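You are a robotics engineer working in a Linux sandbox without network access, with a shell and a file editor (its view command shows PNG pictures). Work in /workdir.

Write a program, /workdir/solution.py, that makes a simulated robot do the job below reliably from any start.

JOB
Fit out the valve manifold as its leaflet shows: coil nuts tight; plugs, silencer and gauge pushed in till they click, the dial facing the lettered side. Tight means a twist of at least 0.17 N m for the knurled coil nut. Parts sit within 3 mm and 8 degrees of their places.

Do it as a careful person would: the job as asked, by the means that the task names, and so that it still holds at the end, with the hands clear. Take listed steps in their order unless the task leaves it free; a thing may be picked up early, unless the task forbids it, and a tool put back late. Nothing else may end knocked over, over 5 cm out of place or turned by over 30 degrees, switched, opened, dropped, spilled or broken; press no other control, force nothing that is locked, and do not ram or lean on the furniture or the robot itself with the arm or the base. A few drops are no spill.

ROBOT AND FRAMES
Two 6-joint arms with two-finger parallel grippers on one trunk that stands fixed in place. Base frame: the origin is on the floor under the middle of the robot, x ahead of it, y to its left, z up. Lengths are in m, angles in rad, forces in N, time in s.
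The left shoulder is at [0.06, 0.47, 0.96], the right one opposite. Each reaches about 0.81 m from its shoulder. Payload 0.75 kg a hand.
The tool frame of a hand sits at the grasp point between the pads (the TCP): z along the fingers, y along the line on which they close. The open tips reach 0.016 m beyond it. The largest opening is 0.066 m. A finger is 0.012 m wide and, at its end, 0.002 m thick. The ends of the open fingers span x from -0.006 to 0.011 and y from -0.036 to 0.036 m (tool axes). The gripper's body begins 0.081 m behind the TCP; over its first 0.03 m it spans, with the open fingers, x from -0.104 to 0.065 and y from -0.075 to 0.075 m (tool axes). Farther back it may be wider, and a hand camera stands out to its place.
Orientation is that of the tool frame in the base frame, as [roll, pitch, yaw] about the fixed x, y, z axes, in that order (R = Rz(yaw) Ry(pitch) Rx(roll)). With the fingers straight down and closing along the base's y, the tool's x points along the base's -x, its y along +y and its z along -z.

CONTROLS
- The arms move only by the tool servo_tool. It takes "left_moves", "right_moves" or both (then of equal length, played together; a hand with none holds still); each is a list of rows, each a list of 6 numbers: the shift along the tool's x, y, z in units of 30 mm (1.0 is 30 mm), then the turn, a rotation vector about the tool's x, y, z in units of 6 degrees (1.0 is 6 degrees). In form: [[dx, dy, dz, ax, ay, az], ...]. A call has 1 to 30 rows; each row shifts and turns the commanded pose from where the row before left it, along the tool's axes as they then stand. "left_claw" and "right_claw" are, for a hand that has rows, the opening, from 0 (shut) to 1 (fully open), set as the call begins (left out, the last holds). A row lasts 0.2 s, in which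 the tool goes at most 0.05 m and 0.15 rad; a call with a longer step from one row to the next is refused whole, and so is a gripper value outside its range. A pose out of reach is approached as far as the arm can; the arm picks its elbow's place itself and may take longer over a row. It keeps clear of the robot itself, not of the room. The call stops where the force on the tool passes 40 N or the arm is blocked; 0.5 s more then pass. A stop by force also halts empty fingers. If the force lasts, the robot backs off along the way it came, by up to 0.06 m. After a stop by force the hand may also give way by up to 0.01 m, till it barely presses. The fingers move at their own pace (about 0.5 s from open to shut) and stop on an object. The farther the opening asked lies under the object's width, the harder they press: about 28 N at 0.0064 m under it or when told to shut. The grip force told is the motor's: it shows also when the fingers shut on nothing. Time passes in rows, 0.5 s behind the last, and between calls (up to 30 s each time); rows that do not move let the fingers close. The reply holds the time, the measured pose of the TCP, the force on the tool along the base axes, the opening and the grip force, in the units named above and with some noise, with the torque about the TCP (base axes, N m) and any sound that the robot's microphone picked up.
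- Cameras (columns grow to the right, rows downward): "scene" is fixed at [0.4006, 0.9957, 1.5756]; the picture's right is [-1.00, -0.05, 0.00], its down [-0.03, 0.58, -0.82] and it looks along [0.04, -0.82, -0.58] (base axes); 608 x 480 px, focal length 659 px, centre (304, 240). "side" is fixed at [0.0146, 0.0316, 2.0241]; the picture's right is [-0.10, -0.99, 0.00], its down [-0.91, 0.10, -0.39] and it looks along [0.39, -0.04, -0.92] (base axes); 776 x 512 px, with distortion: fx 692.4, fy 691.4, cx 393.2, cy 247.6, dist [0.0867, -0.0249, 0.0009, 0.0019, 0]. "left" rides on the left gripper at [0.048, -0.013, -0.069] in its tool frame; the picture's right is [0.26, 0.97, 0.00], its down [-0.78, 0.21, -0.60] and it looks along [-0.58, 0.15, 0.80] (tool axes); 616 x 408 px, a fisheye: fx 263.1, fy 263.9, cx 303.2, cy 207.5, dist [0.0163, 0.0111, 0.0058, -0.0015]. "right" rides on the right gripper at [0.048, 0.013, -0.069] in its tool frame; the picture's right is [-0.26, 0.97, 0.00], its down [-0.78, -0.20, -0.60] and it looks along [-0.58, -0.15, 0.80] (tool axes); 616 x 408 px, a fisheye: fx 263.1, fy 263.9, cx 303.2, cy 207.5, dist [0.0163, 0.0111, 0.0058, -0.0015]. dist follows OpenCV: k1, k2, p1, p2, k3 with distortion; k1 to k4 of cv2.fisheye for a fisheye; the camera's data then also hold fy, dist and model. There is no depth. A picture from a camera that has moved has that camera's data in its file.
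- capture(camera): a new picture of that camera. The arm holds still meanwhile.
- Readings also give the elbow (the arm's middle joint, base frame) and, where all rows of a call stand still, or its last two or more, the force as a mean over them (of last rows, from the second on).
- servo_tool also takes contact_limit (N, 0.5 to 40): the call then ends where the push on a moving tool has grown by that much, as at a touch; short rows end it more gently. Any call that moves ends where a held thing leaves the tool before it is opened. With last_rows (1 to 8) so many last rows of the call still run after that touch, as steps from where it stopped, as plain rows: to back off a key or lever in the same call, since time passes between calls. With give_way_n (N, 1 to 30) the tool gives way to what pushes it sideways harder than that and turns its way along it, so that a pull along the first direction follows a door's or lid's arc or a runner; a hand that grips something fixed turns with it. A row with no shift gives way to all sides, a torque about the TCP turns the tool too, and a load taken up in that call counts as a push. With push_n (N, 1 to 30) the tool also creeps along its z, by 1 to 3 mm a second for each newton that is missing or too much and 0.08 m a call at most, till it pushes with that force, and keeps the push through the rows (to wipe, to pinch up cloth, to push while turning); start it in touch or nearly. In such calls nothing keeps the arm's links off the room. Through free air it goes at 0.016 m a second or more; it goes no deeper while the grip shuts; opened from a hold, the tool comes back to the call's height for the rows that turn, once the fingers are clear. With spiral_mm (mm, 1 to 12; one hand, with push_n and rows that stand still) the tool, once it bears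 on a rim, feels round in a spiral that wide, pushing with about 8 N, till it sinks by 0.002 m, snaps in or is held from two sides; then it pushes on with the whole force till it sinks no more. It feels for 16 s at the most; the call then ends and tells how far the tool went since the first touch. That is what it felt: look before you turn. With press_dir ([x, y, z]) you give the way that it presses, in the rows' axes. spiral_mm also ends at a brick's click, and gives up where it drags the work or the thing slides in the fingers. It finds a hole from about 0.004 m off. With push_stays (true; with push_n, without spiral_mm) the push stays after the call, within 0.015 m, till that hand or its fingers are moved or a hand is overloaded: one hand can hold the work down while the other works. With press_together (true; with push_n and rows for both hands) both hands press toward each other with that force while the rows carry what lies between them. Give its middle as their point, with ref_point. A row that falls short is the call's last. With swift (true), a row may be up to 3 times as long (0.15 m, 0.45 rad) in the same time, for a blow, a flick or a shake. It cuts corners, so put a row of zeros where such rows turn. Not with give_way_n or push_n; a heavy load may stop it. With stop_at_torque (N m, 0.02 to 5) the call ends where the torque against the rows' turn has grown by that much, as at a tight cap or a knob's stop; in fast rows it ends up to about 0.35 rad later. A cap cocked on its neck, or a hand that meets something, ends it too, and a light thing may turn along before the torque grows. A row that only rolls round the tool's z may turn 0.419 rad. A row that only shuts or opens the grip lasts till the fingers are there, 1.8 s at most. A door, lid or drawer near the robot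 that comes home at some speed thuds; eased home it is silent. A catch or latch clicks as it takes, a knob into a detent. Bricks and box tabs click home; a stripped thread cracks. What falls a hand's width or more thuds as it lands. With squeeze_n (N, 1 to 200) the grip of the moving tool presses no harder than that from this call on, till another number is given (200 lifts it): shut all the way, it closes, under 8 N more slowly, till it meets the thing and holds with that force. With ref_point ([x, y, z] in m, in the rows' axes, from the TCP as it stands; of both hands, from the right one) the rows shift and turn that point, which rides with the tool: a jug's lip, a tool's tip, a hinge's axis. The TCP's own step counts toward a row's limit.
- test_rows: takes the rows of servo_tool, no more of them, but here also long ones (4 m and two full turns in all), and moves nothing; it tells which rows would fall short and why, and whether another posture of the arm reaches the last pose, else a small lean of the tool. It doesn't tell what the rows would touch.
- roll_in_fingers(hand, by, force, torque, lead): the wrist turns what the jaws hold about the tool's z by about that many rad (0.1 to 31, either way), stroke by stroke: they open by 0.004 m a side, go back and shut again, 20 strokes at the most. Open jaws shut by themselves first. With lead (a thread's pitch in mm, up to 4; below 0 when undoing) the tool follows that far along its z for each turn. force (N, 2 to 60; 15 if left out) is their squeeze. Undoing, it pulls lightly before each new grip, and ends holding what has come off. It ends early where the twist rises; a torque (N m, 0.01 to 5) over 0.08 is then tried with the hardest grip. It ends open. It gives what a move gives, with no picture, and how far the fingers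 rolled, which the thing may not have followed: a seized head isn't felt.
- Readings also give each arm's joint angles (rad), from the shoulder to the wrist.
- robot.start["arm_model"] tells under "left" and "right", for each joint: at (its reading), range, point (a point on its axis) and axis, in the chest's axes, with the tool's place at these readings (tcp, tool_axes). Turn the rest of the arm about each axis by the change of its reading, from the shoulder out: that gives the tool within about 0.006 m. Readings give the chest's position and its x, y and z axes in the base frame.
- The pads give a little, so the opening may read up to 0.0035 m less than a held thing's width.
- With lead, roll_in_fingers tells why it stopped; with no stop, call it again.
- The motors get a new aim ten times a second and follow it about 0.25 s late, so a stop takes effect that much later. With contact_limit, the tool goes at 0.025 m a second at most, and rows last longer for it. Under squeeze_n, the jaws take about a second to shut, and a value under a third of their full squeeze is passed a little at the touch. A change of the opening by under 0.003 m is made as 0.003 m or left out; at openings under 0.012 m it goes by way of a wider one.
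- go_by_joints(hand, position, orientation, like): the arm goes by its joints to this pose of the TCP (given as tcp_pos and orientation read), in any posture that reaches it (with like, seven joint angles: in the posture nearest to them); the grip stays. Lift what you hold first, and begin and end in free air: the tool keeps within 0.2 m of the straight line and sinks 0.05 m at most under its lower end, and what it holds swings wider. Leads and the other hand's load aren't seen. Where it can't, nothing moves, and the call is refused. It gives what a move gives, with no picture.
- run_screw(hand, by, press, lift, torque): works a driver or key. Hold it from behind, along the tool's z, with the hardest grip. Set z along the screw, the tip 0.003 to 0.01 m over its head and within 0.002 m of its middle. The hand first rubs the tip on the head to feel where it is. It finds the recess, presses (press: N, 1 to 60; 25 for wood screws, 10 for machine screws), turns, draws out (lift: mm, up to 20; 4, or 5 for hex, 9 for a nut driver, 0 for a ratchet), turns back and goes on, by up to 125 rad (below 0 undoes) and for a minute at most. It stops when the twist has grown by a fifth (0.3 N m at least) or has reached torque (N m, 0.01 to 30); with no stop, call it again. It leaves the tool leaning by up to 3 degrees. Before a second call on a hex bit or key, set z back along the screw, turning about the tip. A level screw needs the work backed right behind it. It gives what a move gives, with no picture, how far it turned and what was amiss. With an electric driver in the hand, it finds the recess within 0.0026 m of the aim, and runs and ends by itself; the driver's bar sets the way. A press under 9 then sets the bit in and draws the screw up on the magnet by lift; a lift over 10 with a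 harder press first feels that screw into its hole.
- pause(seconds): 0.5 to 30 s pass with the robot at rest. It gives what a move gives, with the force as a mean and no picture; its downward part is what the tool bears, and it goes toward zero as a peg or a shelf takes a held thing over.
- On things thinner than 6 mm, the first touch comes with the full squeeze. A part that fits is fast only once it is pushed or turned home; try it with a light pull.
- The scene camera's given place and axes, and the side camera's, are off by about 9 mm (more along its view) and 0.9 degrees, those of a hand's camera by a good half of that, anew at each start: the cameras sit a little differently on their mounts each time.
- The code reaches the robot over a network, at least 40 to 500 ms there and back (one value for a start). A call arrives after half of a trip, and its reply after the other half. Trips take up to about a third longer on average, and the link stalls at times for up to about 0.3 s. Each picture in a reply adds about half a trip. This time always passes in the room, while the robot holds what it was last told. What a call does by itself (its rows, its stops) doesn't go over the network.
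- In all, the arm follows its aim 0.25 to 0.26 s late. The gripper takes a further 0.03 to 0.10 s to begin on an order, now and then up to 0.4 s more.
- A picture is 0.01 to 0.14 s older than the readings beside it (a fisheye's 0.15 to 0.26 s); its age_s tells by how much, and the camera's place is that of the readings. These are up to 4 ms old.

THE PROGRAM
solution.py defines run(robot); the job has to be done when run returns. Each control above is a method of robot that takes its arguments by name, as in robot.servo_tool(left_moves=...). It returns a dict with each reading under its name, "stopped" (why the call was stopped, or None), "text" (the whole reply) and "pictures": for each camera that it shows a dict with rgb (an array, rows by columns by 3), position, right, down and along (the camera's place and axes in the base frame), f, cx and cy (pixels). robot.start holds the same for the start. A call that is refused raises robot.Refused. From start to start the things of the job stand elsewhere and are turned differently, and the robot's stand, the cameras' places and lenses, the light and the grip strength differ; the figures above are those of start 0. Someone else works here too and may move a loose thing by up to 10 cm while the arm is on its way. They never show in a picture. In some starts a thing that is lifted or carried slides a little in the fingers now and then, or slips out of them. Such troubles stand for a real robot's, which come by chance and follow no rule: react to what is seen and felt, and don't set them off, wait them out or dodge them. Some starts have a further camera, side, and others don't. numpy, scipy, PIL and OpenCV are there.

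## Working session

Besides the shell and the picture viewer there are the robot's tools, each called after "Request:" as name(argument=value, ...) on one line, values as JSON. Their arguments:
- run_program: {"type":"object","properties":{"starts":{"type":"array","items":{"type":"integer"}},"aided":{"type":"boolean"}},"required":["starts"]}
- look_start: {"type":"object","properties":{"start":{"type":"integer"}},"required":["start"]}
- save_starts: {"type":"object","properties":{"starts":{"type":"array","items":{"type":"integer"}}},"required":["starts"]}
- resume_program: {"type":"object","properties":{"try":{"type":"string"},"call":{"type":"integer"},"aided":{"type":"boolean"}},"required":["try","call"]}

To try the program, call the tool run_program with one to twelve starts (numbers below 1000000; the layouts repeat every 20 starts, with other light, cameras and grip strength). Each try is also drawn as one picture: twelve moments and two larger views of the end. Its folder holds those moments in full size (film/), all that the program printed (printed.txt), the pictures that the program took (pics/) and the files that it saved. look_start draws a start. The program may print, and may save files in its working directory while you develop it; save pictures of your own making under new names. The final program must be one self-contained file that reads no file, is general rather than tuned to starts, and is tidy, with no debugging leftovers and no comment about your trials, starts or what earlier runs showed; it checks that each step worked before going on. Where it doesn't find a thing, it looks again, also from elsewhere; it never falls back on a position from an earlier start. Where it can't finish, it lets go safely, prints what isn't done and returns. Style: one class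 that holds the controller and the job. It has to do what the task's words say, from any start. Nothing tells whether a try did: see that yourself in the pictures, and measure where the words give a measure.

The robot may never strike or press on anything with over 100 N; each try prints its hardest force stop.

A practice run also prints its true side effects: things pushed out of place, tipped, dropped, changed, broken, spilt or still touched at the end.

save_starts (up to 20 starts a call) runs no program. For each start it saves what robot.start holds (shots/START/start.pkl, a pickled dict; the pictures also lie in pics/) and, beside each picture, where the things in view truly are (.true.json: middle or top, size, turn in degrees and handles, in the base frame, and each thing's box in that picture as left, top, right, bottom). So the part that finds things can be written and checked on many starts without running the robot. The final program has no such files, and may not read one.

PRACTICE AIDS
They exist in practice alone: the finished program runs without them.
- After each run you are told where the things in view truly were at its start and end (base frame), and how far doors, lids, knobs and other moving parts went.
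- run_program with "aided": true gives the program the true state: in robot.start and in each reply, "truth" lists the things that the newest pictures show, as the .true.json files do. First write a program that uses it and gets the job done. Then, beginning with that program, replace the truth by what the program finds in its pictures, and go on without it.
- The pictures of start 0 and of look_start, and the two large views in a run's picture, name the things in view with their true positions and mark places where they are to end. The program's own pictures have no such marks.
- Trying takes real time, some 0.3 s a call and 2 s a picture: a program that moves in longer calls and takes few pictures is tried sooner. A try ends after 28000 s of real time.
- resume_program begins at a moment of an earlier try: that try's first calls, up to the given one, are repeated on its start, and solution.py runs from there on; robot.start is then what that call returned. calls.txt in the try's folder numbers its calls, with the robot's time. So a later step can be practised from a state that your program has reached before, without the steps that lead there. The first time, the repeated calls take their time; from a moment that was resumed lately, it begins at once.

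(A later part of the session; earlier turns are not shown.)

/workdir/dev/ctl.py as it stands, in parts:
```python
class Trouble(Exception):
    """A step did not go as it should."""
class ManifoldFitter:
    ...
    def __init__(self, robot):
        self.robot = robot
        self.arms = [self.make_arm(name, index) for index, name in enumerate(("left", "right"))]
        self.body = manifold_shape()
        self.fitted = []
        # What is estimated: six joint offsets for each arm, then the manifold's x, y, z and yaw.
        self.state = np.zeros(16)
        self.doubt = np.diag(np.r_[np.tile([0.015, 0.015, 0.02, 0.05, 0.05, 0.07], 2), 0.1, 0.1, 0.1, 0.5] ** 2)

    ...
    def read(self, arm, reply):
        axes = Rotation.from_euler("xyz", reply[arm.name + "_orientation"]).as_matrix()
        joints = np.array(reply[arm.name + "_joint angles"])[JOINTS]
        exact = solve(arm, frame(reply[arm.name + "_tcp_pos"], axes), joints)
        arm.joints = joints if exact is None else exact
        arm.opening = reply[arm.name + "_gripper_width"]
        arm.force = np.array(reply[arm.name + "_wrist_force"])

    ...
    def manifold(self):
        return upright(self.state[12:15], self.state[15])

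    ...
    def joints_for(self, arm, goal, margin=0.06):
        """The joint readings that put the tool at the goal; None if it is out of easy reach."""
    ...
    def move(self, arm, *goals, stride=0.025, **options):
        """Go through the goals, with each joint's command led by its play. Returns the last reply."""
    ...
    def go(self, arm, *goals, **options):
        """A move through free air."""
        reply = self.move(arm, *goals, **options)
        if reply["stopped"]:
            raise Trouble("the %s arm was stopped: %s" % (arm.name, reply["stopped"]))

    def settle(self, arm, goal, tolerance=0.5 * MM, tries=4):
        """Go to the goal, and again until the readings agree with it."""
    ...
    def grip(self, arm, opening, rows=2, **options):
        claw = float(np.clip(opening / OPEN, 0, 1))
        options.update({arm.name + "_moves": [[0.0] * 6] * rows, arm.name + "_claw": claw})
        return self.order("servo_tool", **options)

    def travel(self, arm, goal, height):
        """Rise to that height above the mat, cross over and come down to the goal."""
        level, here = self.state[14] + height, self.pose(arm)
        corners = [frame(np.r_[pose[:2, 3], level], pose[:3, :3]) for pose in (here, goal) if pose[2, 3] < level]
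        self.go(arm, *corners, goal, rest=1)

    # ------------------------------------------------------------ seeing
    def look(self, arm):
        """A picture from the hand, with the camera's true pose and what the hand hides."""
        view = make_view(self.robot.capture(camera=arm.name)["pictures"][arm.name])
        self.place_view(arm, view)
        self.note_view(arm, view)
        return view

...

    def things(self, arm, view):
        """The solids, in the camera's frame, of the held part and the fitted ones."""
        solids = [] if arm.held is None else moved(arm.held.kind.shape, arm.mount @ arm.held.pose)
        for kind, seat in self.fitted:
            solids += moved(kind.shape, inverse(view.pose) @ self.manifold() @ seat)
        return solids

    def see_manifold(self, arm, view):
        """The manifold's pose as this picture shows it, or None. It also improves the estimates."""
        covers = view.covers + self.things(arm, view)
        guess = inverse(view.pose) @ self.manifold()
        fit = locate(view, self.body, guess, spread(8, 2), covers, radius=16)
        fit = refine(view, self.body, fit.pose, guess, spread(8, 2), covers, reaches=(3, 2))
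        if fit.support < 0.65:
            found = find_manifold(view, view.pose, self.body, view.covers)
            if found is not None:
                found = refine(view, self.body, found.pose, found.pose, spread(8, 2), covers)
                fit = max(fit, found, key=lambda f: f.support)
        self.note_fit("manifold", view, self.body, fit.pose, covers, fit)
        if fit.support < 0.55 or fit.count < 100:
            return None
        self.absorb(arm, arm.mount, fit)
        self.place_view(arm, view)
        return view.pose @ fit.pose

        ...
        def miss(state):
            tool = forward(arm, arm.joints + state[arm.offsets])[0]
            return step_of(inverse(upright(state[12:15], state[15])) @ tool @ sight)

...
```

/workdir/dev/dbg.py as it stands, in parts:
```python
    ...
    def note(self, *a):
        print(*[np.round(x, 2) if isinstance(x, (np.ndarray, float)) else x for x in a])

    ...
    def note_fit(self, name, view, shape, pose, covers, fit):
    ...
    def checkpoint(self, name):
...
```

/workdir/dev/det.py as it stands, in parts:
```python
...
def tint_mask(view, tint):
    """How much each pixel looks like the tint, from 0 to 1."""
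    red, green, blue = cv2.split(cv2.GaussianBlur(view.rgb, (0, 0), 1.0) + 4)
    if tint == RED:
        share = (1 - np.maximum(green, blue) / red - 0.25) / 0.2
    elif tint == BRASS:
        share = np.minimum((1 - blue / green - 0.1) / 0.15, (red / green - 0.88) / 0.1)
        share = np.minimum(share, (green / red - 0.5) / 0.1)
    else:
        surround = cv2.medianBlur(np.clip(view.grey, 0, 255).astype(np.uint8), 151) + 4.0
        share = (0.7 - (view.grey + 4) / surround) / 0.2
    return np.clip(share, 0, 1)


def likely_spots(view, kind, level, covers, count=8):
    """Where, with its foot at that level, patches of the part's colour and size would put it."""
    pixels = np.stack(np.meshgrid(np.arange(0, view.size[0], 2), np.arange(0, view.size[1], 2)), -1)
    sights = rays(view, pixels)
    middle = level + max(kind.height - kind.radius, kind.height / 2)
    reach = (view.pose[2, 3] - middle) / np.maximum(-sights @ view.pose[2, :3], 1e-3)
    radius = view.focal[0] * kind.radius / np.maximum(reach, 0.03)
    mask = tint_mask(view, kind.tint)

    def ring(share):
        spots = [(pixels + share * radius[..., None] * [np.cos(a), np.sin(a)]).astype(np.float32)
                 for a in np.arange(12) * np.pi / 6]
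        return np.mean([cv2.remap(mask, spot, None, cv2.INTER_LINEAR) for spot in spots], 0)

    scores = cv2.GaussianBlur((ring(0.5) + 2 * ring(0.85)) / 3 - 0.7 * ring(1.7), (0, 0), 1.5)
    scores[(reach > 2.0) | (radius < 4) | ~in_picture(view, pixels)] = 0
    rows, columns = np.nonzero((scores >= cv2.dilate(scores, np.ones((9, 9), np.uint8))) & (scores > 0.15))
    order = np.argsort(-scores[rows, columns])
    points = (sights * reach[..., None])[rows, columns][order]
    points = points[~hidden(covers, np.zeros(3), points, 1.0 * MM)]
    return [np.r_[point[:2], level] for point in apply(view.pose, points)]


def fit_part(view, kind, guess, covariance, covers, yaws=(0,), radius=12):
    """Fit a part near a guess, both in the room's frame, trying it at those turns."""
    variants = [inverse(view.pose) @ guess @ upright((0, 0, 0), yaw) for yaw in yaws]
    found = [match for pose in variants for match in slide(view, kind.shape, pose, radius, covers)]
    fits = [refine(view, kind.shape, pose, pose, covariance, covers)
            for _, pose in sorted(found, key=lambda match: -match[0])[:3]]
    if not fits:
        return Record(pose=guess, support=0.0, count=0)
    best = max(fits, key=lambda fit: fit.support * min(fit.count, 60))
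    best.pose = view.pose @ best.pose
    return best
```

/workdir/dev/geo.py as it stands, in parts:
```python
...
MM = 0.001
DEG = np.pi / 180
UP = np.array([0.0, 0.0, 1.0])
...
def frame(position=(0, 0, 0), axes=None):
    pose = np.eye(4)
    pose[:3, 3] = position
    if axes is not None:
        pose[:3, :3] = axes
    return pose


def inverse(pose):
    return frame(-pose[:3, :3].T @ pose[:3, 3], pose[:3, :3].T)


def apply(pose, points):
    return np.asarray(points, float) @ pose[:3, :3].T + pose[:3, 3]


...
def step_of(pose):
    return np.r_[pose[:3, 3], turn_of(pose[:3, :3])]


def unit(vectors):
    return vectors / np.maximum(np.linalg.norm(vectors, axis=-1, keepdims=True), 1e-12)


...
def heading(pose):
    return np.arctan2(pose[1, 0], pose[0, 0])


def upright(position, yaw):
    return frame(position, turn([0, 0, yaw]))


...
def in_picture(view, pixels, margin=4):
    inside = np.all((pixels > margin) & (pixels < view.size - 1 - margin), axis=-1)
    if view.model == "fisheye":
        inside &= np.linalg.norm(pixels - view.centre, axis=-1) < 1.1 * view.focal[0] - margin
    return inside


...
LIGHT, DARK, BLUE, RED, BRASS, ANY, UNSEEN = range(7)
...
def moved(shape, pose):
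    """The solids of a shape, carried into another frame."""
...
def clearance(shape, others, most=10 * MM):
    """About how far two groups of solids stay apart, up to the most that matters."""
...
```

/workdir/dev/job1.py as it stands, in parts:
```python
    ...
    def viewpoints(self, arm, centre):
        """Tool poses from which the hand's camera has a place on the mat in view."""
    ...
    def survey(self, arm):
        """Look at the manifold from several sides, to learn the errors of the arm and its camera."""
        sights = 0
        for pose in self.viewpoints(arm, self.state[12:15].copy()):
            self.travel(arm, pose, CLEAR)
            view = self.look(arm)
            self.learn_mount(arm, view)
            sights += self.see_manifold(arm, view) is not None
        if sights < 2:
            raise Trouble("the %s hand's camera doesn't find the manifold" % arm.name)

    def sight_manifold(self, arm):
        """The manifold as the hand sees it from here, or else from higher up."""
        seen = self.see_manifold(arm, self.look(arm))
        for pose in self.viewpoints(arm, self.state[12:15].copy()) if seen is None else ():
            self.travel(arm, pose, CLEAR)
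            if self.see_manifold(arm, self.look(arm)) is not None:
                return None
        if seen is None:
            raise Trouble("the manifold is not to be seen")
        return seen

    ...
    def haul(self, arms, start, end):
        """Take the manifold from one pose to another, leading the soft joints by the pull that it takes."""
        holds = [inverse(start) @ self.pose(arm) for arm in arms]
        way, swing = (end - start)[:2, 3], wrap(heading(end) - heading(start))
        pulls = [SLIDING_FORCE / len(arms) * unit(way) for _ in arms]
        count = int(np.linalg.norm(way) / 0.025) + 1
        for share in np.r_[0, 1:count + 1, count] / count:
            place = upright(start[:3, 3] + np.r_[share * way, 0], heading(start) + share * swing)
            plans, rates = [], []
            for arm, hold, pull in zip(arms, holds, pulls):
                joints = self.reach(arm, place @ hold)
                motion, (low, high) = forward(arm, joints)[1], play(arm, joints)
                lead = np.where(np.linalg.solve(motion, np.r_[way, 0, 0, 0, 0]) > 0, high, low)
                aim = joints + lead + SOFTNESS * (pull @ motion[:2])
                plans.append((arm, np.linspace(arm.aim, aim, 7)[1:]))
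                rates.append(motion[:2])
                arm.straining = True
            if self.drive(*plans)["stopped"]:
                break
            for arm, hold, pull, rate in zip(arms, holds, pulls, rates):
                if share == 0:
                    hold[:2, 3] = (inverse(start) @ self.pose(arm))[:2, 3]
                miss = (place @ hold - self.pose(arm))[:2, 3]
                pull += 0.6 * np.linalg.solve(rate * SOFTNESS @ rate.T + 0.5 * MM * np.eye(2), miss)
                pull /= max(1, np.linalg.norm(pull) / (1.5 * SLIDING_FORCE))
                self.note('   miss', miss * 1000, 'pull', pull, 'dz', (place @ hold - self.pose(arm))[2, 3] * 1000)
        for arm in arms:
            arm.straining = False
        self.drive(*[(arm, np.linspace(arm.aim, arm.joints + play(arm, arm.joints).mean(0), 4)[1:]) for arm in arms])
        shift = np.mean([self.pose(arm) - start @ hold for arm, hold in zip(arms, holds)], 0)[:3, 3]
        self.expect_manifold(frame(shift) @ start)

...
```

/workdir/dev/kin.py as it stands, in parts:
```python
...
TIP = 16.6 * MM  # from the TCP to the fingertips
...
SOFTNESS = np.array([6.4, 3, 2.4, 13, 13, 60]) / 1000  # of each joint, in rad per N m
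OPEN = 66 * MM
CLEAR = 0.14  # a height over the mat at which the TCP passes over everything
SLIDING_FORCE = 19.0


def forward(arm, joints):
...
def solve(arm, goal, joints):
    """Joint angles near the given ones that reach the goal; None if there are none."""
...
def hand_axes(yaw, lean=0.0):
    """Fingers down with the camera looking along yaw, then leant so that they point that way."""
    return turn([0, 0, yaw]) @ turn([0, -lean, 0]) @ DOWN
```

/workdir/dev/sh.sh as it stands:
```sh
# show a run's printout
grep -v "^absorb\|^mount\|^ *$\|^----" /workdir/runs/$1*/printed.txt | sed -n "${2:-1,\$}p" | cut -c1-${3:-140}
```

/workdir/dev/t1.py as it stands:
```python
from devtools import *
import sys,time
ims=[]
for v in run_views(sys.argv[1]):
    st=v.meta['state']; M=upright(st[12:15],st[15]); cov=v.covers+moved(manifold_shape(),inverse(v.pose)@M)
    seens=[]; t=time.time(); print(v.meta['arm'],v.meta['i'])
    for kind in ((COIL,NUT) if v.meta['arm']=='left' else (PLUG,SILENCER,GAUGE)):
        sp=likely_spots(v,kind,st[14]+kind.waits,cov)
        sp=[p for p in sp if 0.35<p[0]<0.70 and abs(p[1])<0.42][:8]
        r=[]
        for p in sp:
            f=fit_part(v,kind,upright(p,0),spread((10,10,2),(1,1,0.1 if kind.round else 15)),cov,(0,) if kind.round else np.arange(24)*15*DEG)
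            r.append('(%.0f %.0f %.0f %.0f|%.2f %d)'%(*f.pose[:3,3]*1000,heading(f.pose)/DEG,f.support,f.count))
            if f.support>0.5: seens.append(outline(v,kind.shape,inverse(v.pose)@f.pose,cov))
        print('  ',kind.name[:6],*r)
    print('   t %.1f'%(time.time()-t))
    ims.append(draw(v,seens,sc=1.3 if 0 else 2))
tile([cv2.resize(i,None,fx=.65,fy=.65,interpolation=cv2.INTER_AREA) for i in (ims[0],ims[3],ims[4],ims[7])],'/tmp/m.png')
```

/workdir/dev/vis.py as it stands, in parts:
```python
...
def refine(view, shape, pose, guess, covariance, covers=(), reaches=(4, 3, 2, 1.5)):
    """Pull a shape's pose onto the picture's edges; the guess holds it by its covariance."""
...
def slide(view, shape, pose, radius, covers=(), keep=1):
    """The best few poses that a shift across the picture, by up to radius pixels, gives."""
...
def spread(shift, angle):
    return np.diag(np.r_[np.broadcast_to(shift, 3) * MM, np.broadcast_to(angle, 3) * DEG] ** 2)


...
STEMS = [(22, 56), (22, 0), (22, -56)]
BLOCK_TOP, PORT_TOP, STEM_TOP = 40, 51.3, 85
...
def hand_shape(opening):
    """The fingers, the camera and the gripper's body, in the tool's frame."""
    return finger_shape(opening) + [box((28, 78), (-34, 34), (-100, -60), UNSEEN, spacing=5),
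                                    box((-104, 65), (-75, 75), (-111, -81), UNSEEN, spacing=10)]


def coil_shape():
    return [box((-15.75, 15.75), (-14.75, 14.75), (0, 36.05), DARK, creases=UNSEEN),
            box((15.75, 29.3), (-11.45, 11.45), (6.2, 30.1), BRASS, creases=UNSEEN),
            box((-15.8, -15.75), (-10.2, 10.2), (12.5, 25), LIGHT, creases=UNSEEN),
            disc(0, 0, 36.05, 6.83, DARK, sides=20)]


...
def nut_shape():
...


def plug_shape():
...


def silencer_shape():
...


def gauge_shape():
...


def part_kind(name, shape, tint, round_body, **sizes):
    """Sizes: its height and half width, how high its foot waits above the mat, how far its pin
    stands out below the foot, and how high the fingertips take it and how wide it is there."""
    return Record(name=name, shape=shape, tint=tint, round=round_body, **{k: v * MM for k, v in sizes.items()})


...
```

View /tmp/m.png

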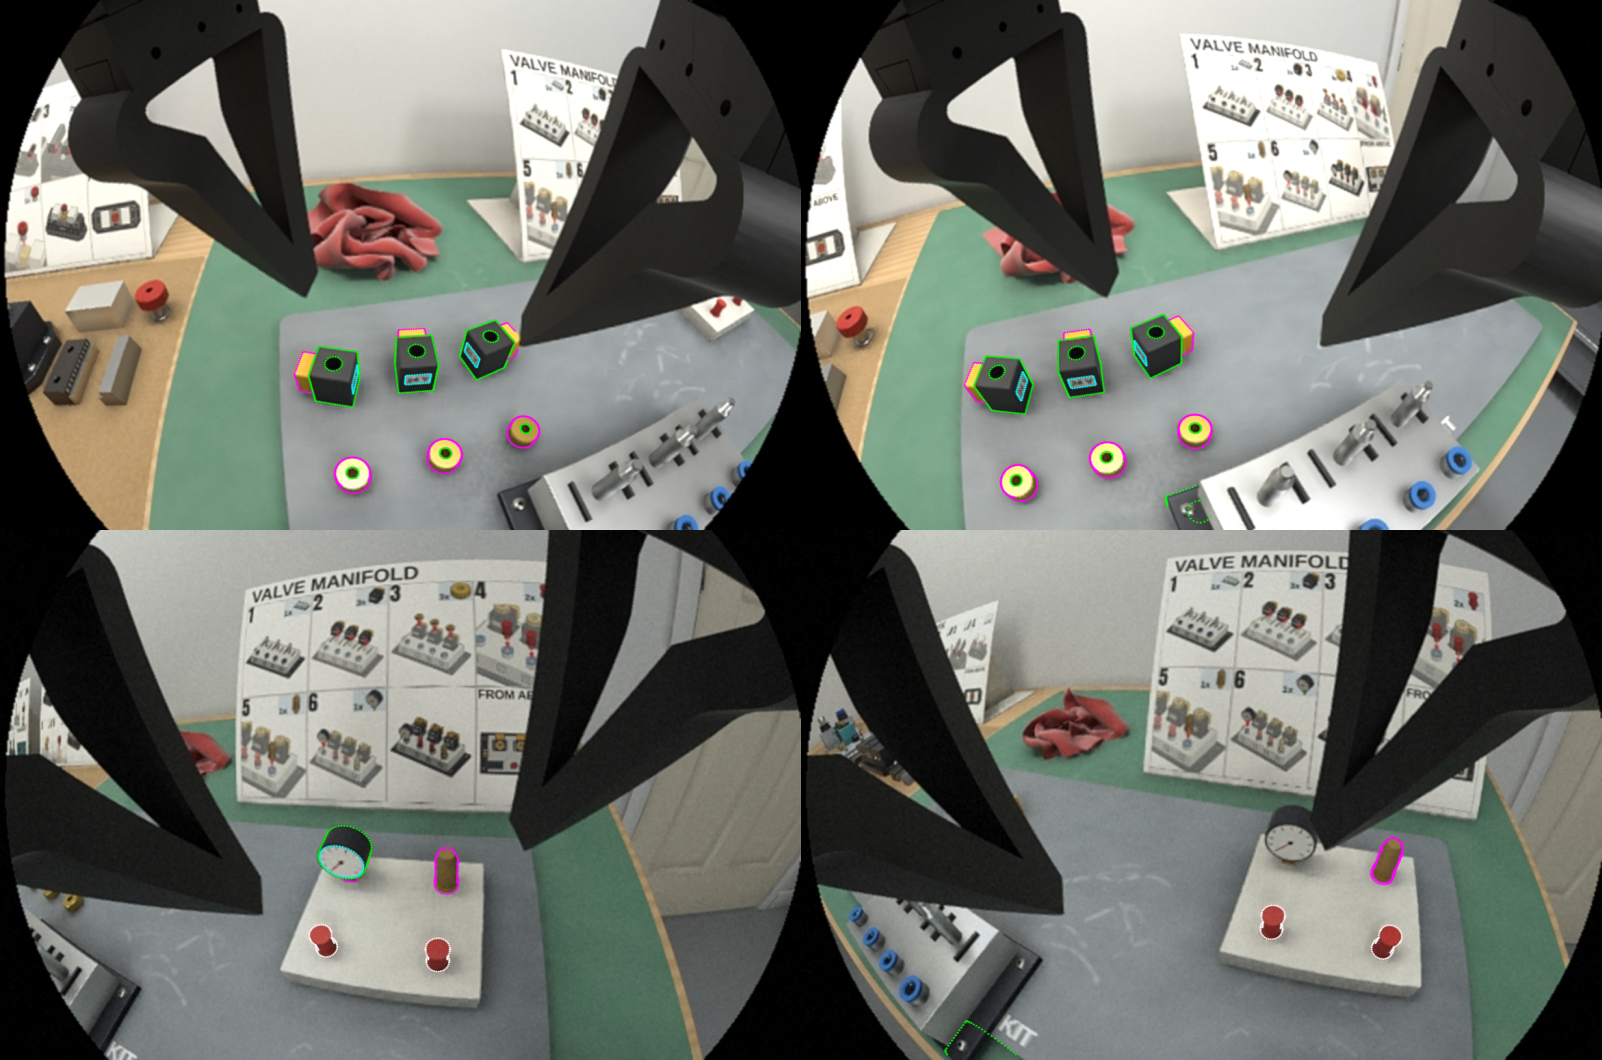

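```bash
cd /workdir/dev; python3 - <<'E'
s=open('det.py').read()
s=s.replace('''        share = (0.7 - (view.grey + 4) / surround) / 0.2
''','''        share = (0.7 - (view.grey + 4) / surround) / 0.2
        _, labels, stats, _ = cv2.connectedComponentsWithStats((share < 0).astype(np.uint8), connectivity=4)
        share[(labels > 0) & (stats[labels, 4] < 2500)] = 1
''')
s=s.replace("def likely_spots(view, kind, level, covers, count=8):","def likely_spots(view, kind, level, covers):")
s=s.replace("~in_picture(view, pixels)] = 0","~in_picture(view, pixels, 12)] = 0")
a=s.index('def fit_part')
s=s[:a]+'''def fit_part(view, kind, guess, covariance, covers, yaws=(0,), radius=12):
    """Fit a part near a guess, both in the room's frame, trying it at those turns."""
    variants = [inverse(view.pose) @ guess @ upright((0, 0, 0), yaw) for yaw in yaws]
    found = [match + (pose,) for pose in variants for match in slide(view, kind.shape, pose, radius, covers, 2)]
    fits = [refine(view, kind.shape, pose, variant, covariance, covers)
            for _, pose, variant in sorted(found, key=lambda match: -match[0])[:3]]
    best = max(fits, key=lambda fit: fit.support * min(fit.count, 40), default=None)
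    if best is None or best.count < 25:
        return Record(pose=guess, support=0.0, count=0)
    best.pose = view.pose @ best.pose
    return best
'''
open('det.py','w').write(s)
s=open('vis.py').read()
a=s.index('def part_kind')
s=s[:a]+'''def part_kind(name, shape, tint, grips, **sizes):
    """Grips: (turn, offset along x, width) for each way to take it; a round part has just one.
    Sizes: its height and half width, how high its foot waits above the mat, how far above its
    seat it first meets the manifold, and how high over its foot the fingertips take it."""
    grips = [(yaw * DEG, offset * MM, width * MM) for yaw, offset, width in grips]
    return Record(name=name, shape=shape, tint=tint, grips=grips, round=len(grips) == 1,
                  **{key: value * MM for key, value in sizes.items()})


COIL = part_kind("coil", coil_shape(), DARK, [(0, 0, 29.5), (180, 0, 29.5), (90, 6.8, 45), (-90, 6.8, 45)],
                 height=36, radius=16, waits=0, meets=45, tips=16)
NUT = part_kind("coil nut", nut_shape(), BRASS, [(0, 0, 24)], height=13.3, radius=12, waits=0, meets=9, tips=3.5)
PLUG = part_kind("plug", plug_shape(), RED, [(0, 0, 15.7)], height=20, radius=7, waits=19.7, meets=11, tips=5)
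SILENCER = part_kind("silencer", silencer_shape(), BRASS, [(0, 0, 16.7)],
                     height=35.6, radius=8.5, waits=19.7, meets=11, tips=9)
GAUGE = part_kind("gauge", gauge_shape(), DARK, [(0, 0, 39.7), (180, 0, 39.7), (90, 0, 21.5), (-90, 0, 21.5)],
                  height=49.4, radius=17, waits=19.7, meets=11, tips=21)
'''
open('vis.py','w').write(s)
s=open('geo.py').read()
s=s.replace('''def upright(''','''def raised(pose, height):
    return frame(height * UP) @ pose


def upright(''')
open('geo.py','w').write(s)
s=open('ctl.py').read()
s=s.replace("        self.fitted = []\n","        self.fitted, self.loose = [], []\n")
a=s.index('    def things('); b=s.index('    def see_manifold')
s=s[:a]+'''    def solids(self, without=None):
        """The parts on the mat and on the manifold, in the room's frame."""
        placed = [(part.kind, part.pose) for part in self.loose if part is not without]
        placed += [(kind, self.manifold() @ seat) for kind, seat in self.fitted]
        return [solid for kind, pose in placed for solid in moved(kind.shape, pose)]

    def covers(self, arm, view, without=None):
        """Everything that may hide a part from the camera, in the camera's frame."""
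        return view.covers + moved(self.solids(without) + moved(self.body, self.manifold()), inverse(view.pose))

'''+s[b:]
s=s.replace('''        covers = view.covers + self.things(arm, view)
''','''        covers = view.covers + moved(self.solids(), inverse(view.pose))
        if arm.held is not None:
            covers += moved(arm.held.kind.shape, arm.mount @ arm.held.pose)
''')
s=s.replace('''    def travel(self, arm, goal, height):
        """Rise to that height above the mat, cross over and come down to the goal."""
        level, here = self.state[14] + height, self.pose(arm)
        corners = [frame(np.r_[pose[:2, 3], level], pose[:3, :3]) for pose in (here, goal) if pose[2, 3] < level]
        self.go(arm, *corners, goal, rest=1)
''','''    def travel(self, arm, goal, opening=None):
        """Rise above everything on the mat, cross over and come down to the goal."""
        level, here = self.state[14] + CLEAR, self.pose(arm)
        corners = [raised(pose, level - pose[2, 3]) for pose in (here, goal) if pose[2, 3] < level]
        claw = {} if opening is None else {arm.name + "_claw": float(min(opening / OPEN, 1))}
        self.go(arm, *corners, goal, rest=1, **claw)
''')
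open('ctl.py','w').write(s)
s=open('job1.py').read()
s=s.replace(", CLEAR)",")")
s=s.replace('''                miss = (place @ hold - self.pose(arm))[:2, 3]
                pull += 0.6 * np.linalg.solve(rate * SOFTNESS @ rate.T + 0.5 * MM * np.eye(2), miss)
''','''                miss = (place @ hold - self.pose(arm))[:3, 3]
                miss[2] -= np.clip(miss[2], -2.5 * MM, 2.5 * MM)
                pull += 0.6 * np.linalg.solve(rate * SOFTNESS @ rate.T + 0.5 * MM * np.eye(3), miss)
''').replace("(pull @ motion[:2])","(pull @ motion[:3])").replace("rates.append(motion[:2])","rates.append(motion[:3])").replace("SLIDING_FORCE / len(arms) * unit(way)","SLIDING_FORCE / len(arms) * np.r_[unit(way), 0]")
open('job1.py','w').write(s)
E
cat > job2.py <<'E'

    # ------------------------------------------------------------ finding the parts

    def spot_parts(self, arm, view, kinds):
        """Note the parts of these kinds that a picture shows on the mat."""
        for kind in kinds:
            yaws = (0,) if kind.round else np.arange(24) * 15 * DEG
            doubt = spread((15, 15, 2), (1, 1, 0.1 if kind.round else 15))
            covers = self.covers(arm, view)
            spots = likely_spots(view, kind, self.state[14] + kind.waits, covers)
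            for spot in [spot for spot in spots if np.all(np.abs(spot - self.home[:3, 3])[:2] < WORK_AREA)][:6]:
                if all(np.linalg.norm(spot - part.pose[:3, 3]) > 20 * MM for part in self.loose):
                    fit = fit_part(view, kind, upright(spot, 0), doubt, covers, yaws)
                    self.note('spot', kind.name, fit.pose[:3, 3] * 1000, fit.support, fit.count)
                    apart = all(np.linalg.norm((fit.pose - part.pose)[:2, 3]) > 20 * MM for part in self.loose)
                    if fit.support > 0.7 and apart:
                        self.loose.append(Record(kind=kind, pose=upright(fit.pose[:3, 3], heading(fit.pose))))

    def find_part(self, arm, kind, kinds):
        """The nearest loose part of this kind; if none is known, the hand looks over the mat."""
        side = np.sign(arm.points[0, 1])
        places = [self.home[:3, 3] + (x, side * y, 0) for x, y in ((0, 0.22), (-0.03, 0.1), (-0.1, 0.28), (0.08, 0.2))]
        lookouts = (pose for poses in zip(*[self.viewpoints(arm, place) for place in places]) for pose in poses)
        for _ in range(9):
            parts = [part for part in self.loose if part.kind is kind]
            if parts:
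                return min(parts, key=lambda part: np.linalg.norm(part.pose[:2, 3] - arm.points[0, :2]))
            self.travel(arm, next(lookouts), OPEN)
            self.spot_parts(arm, self.look(arm), kinds)
        raise Trouble("no %s is to be seen" % kind.name)

    def sight_part(self, arm, part):
        """Look at a loose part from close by. Returns whether it is still there."""
        view, kind = self.look(arm), part.kind
        covers = self.covers(arm, view, part)
        doubt = spread((6, 6, 2), (0.7, 0.7, 0.1 if kind.round else 6))
        fit = fit_part(view, kind, part.pose, doubt, covers, radius=24)
        self.note_fit(kind.name, view, kind.shape, inverse(view.pose) @ fit.pose, covers, fit)
        if fit.support > 0.55:
            part.pose = upright(fit.pose[:3, 3], heading(fit.pose))
        return fit.support > 0.55

    def sight_held(self, arm, view):
        """Find how the part sits in the fingers. Returns whether it is still there."""
        kind, tool = arm.held.kind, self.pose(arm)
        axes = np.kron(np.eye(2), arm.held.pose[:3, :3])
        doubt = axes.T @ spread((3, 0.4, 3), (0.5, 4, 0.5)) @ axes
        fit = fit_part(view, kind, tool @ arm.held.pose, doubt, view.covers, radius=16)
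        self.note_fit('held ' + kind.name, view, kind.shape, inverse(view.pose) @ fit.pose, view.covers, fit)
        self.note('   held change', step_of(inverse(arm.held.pose) @ inverse(tool) @ fit.pose) / np.repeat([MM, DEG], 3))
        if fit.support > 0.5:
            arm.held.pose = inverse(tool) @ fit.pose
        return fit.support > 0.5

    # ------------------------------------------------------------ taking a part

    def easiest(self, arm, kind, place, grasp, opening, obstacles):
        """Of the turns that a part may have at a place, the one that suits the arm best, and its cost."""
        options = []
        for yaw in np.arange(24) * 15 * DEG if kind.round else (0,):
            pose = place @ upright((0, 0, 0), yaw)
            joints = self.joints_for(arm, pose @ grasp, margin=0.15)
            if joints is not None and self.joints_for(arm, raised(pose @ grasp, CLEAR - 0.02), 0.03) is not None:
                options.append((abs(joints[5]) + 2 * abs(joints[3]), pose))
        best = (np.inf, None)
        for cost, pose in sorted(options, key=lambda option: option[0]):
            if cost < best[0]:
                gap = clearance(moved(hand_shape(opening), pose @ grasp), obstacles, 8 * MM)
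                cost += (8 * MM - gap) / MM if gap > 1.5 * MM else np.inf
                best = min(best, (cost, pose), key=lambda option: option[0])
        return best

    def plan_grasp(self, arm, part, places, leans):
        """The best way to take the part and set it at one of the places; None if there is none."""
        kind, plans = part.kind, []
        obstacles = self.solids(part) + moved(self.body, self.manifold())
        for lean in np.array(leans) * DEG:
            for rank, (yaw, offset, width) in enumerate(kind.grips):
                height = kind.tips + 5 * MM * np.cos(lean) + 7.8 * MM * abs(np.sin(lean))
                grasp = frame((offset, 0, height), hand_axes(yaw, lean)) @ frame((0, 0, 5 * MM - TIP))
                cost, start = self.easiest(arm, kind, part.pose, grasp, width + 14 * MM, obstacles)
                for place in places if start is not None else ():
                    more, end = self.easiest(arm, kind, place, grasp, width + 6 * MM, obstacles)
                    if end is not None:
                        plans.append(Record(cost=cost + more + 15 * abs(lean) + rank, grasp=grasp, width=width,
                                            start=start, end=end))
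        return min(plans, key=lambda plan: plan.cost, default=None)

    def pick(self, arm, part, plan):
        """Take the part up. Returns whether it is in the fingers."""
        kind, part.pose = part.kind, plan.start
        above = kind.height - kind.tips + 8 * MM
        self.travel(arm, raised(part.pose @ plan.grasp, above + 10 * MM), plan.width + 14 * MM)
        there = self.sight_part(arm, part)
        if there:
            goal = part.pose @ plan.grasp
            self.go(arm, raised(goal, above), raised(goal, 1 * MM), stride=0.01, rest=1)
            there = self.sight_part(arm, part)
        self.loose.remove(part)
        if there:
            self.settle(arm, part.pose @ plan.grasp, tolerance=1 * MM, tries=2)
            self.grip(arm, 0, rows=4)
            there = abs(arm.opening + 1.5 * MM - plan.width) < 4 * MM
        if there:
            pose = inverse(self.pose(arm)) @ part.pose
            pose[1, 3] = inverse(plan.grasp)[1, 3]
            self.note('   in hand', step_of(plan.grasp @ pose) / np.repeat([MM, DEG], 3))
            arm.held = Record(kind=kind, pose=pose, width=plan.width)
        else:
            self.grip(arm, plan.width + 14 * MM)
        self.go(arm, raised(self.pose(arm), 15 * MM), raised(self.pose(arm), 40 * MM), stride=0.01)
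        return there

    def line_up(self, arm, seat, gap):
        """Hold the part just over where it first meets the manifold. Returns its seat in the room."""
        kind = arm.held.kind
        self.travel(arm, raised(self.manifold() @ seat, kind.meets + 16 * MM) @ inverse(arm.held.pose))
        for height in (8 * MM, gap):
            view = self.look(arm)
            if not self.sight_held(arm, view):
                raise Trouble("the %s is not in the fingers" % kind.name)
            seen = self.see_manifold(arm, view)
            if seen is None:
                raise Trouble("the manifold is not to be seen")
            place = upright(apply(seen, seat[:3, 3]), heading(seen @ seat))
            self.note('   line', step_of(inverse(place) @ self.pose(arm) @ arm.held.pose) / np.repeat([MM, DEG], 3))
            self.go(arm, raised(place, kind.meets + height) @ inverse(arm.held.pose), stride=0.004, rest=1)
        self.note('   line', step_of(inverse(place) @ self.pose(arm) @ arm.held.pose) / np.repeat([MM, DEG], 3))
        return place

    def release(self, arm):
        self.grip(arm, arm.held.width + 8 * MM)
        arm.held = None
        self.go(arm, raised(self.pose(arm), 45 * MM), stride=0.015)

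    def fit_coil(self, arm, seat):
        part = self.find_part(arm, COIL, (COIL, NUT))
        plan = self.plan_grasp(arm, part, [self.manifold() @ seat], (0, 10, 20, 30, 40, -10, -20))
        self.note('plan', plan.cost, step_of(plan.grasp), plan.start[:3, 3])
        if not self.pick(arm, part, plan):
            raise Trouble('pick')
        place = self.line_up(arm, seat, 2 * MM)
        self.move(arm, raised(place, 30 * MM) @ inverse(arm.held.pose), stride=0.004)
        self.note('   line', step_of(inverse(place) @ self.pose(arm) @ arm.held.pose) / np.repeat([MM, DEG], 3))
        self.move(arm, raised(place, -1 * MM) @ inverse(arm.held.pose), stride=0.006)
        self.note('   line', step_of(inverse(place) @ self.pose(arm) @ arm.held.pose) / np.repeat([MM, DEG], 3))
        self.release(arm)
        self.fitted.append((COIL, seat))
E
python3 - <<'E'
s=open('/workdir/dev/kin.py').read()
s=s.replace("SLIDING_FORCE = 19.0\n","SLIDING_FORCE = 19.0\nWORK_AREA = (0.2, 0.42)  # how far from the manifold, in x and y, its parts are looked for\n")
open('/workdir/dev/kin.py','w').write(s)
E
cat > b.py <<'E'
self.loose = []
for x, y in STEMS[::-1]:
    self.fit_coil(left, frame(np.array([x, y, BLOCK_TOP]) * MM))
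self.see_manifold(left, self.look(left))
self.checkpoint('C')
E
sh res.sh 012_start6 L b.py job1.py job2.py; python3 t1.py 015 | grep -A4 right
```

```text
CHECKPOINT L call 54
right 17
   plug (531 -286 764 -0|0.95 57) (530 -206 763 -0|0.94 66)
   silenc (601 -285 764 0|0.94 98)
   gauge (427 -78 765 -91|0.38 52) (598 -205 764 -178|0.82 81) (624 -245 765 -92|0.22 82)
   t 1.5
right 20
   plug (531 -284 763 -0|0.97 68) (530 -204 763 0|0.90 72)
   silenc (600 -284 764 -0|0.96 97) (601 -284 763 -0|0.96 97) (565 84 770 0|0.38 96) (476 57 767 0|0.29 96) (475 115 765 0|0.40 96) (352 -308 764 -0|0.06 100) (363 -343 764 -0|0.15 65) (567 -242 763 -0|0.07 97)
   gauge (543 110 769 -100|0.47 88) (601 -202 762 1|0.75 135) (575 433 769 -80|0.36 90) (576 429 771 -122|0.40 91) (630 282 766 -119|0.39 89) (655 70 769 168|0.22 90) (498 -316 764 -179|0.26 70)
   t 2.2
right 23
   plug (530 -205 764 -0|0.93 58) (531 -286 763 -0|0.97 62)
   silenc (601 -284 764 0|1.00 96) (602 -285 763 -0|1.00 96) (577 -408 764 -0|0.02 69) (456 -401 764 0|0.07 95) (438 -402 764 0|0.08 97) (485 -401 764 -0|0.08 97)
   gauge (600 -204 764 1|0.91 128) (623 -251 764 91|0.22 83) (594 -284 765 71|0.28 83) (576 -270 765 -118|0.20 80)
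   t 1.6
right 26
   plug (531 -205 763 0|0.94 64) (532 -286 763 0|0.92 66)
   silenc (602 -285 764 0|0.98 98) (603 -285 764 0|0.97 98) (673 -411 763 0|0.10 99)
   gauge (371 -86 764 -1|0.65 33) (424 -66 765 -92|0.32 80) (646 98 763 -85|0.37 89)
   t 1.3
```

Request:
resume_program(try="012_start6", call=54)

```text
start 6: the program ran to its end; ended at 146 s after 6 calls; force stops 0; side effects: none; picture: runs/016_start6/film.png
truly, at the start (base frame, m): solenoid coil middle [0.572, 0.267, 0.766], turned -20.0 degrees; solenoid coil middle [0.577, 0.193, 0.766], turned -98.0 degrees; solenoid coil middle [0.571, 0.121, 0.766], turned -170.0 degrees; knurled coil nut middle [0.49, 0.26, 0.755], turned -90.0 degrees; knurled coil nut middle [0.49, 0.194, 0.755], turned -90.0 degrees; knurled coil nut middle [0.49, 0.128, 0.755], turned -90.0 degrees; pressure gauge middle [0.59, -0.21, 0.787], turned -90.0 degrees; blanking plug middle [0.52, -0.21, 0.772], turned -90.0 degrees; blanking plug middle [0.52, -0.29, 0.772], turned -90.0 degrees; bronze silencer middle [0.59, -0.29, 0.78], turned -90.0 degrees; valve manifold middle [0.55, -0.03, 0.79], turned -90.0 degrees; valve kit board middle [0.52, -0.03, 0.754], turned -90.0 degrees
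truly, at the end (base frame, m): solenoid coil middle [0.572, 0.267, 0.766], turned -20.0 degrees; solenoid coil middle [0.576, 0.194, 0.766], turned -98.0 degrees; solenoid coil middle [0.571, 0.122, 0.766], turned -170.0 degrees; knurled coil nut middle [0.489, 0.261, 0.755], turned -90.0 degrees; knurled coil nut middle [0.489, 0.195, 0.755], turned -90.0 degrees; knurled coil nut middle [0.489, 0.129, 0.755], turned -90.0 degrees; pressure gauge middle [0.589, -0.21, 0.787], turned -90.0 degrees; blanking plug middle [0.519, -0.209, 0.772], turned -90.0 degrees; blanking plug middle [0.519, -0.289, 0.772], turned -90.0 degrees; bronze silencer middle [0.589, -0.29, 0.78], turned -90.0 degrees; sliding jaw middle [0.61, 0.478, 0.751], turned 92.0 degrees; clamping knob middle [0.697, 0.458, 0.758], turned -90.0 degrees; towel middle [0.796, 0.195, 0.759], its own corners [[0.779, 0.186, 0.741], [0.737, 0.111, 0.752], [0.846, 0.11, 0.741], [0.881, 0.313, 0.741]], 25% lying open; valve manifold middle [0.394, 0.061, 0.79], turned -92.0 degrees; fixed jaw middle [0.61, 0.542, 0.751], turned 92.0 degrees; aluminium billet middle [0.701, 0.54, 0.757], turned 2.0 degrees
]) * MM))
    ~~~~~~~~~~~~~^^^^^^^^^^^^^^^^^^^^^^^^^^^^^^^^^^^^^^^^^^^^^^^
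  File "solution.py", line 1131, in fit_coil
    if not self.pick(arm, part, plan):
           ~~~~~~~~~^^^^^^^^^^^^^^^^^
  File "solution.py", line 1090, in pick
    self.loose.remove(part)
    ~~~~~~~~~~~~~~~~~^^^^^^
ValueError: The truth value of an array with more than one element is ambiguous. Use a.any() or a.all()

------------------------------------------------------------------------------------------------------------------------------------------------------------------------------------------------------------------------------------------------------------------------------------------------------------------------------------------------------------------------------------------------------------------------------------------------------------------------------------------------------------------------------------------------------------------------------------------------------------------------------------------------------------------------------------------------------------------------------------------------------------------------------------------------------------------------------------------------------------------------------------------------------------------------------------------------------------------------------------------------------------------------------------------------------------------------------------------------------------------------------------------------------------------------------------------------------------------------------------------------------------------------------------------------------------------------------------------------------------------------------------------------------------------------------------------------------------------------------------------------------------------------------------------------------------------------------------------------------------------------------------------------------------------------------------------------------------------------------------------------------------------------------------------------------------------------------------------------------------------------------------------------------------------------------------------------------------------------------------------------------------------------------------------------------------------------------------------------------------------------------------------------------------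------------------------
```

```bash
cd /workdir/dev; sh sh.sh 016 1,120 130
```

```text
 #1[133] l servo 17 {'left_claw': 1.0} p [476.3 241.1 935.3] F [-11   6  -3] w 65.6 g 0 Tz -0.03 
spot coil [576.49 134.22 743.36] 1.0 171
spot coil [575.02 200.89 744.48] 1.0 170
spot coil [574.2  266.75 744.63] 0.94 185
spot coil [435.28 166.62 744.52] 0.35 73
spot coil [725.64 238.89 744.76] 0.25 182
spot coil [716.47 202.05 744.7 ] 0.31 179
spot coil nut [495.03 199.91 744.5 ] 0.81 141
spot coil nut [496.5  132.67 742.55] 0.91 139
spot coil nut [494.52 266.08 745.45] 0.9 142
plan 8.76 [-0.    0.    0.03  0.    2.97  0.  ] [0.57 0.27 0.74]
 #3[142] l servo 19 {'left_claw': 0.6590909090909092} p [574.1 263.4 814.9] F [ 5 -2  4] w 43.7 g 0 Tz 0.06 
fit012 coil sup 0.98 170 [573.49 266.96 745.42] [ 0.06 -0.04 70.44]
 #5[145] l servo 5  p [571.6 265.6 776.9] F [ 5 -2  4] w 43.7 g 0 Tz 0.03 
fit013 coil sup 0.92 167 [573.26 266.94 744.85] [-0.03  0.08 70.54]
aceback (most recent call last):
  File "solution.py", line 1164, in run
    try: _run(r)
         ~~~~^^^
  File "solution.py", line 1147, in run
    self.fit_coil(left, frame(np.array([x, y, BLOCK_TOP]) * MM))
    ~~~~~~~~~~~~~^^^^^^^^^^^^^^^^^^^^^^^^^^^^^^^^^^^^^^^^^^^^^^^
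  File "solution.py", line 1131, in fit_coil
    if not self.pick(arm, part, plan):
           ~~~~~~~~~^^^^^^^^^^^^^^^^^
  File "solution.py", line 1090, in pick
    self.loose.remove(part)
    ~~~~~~~~~~~~~~~~~^^^^^^
ValueError: The truth value of an array with more than one element is ambiguous. Use a.any() or a.all()
```

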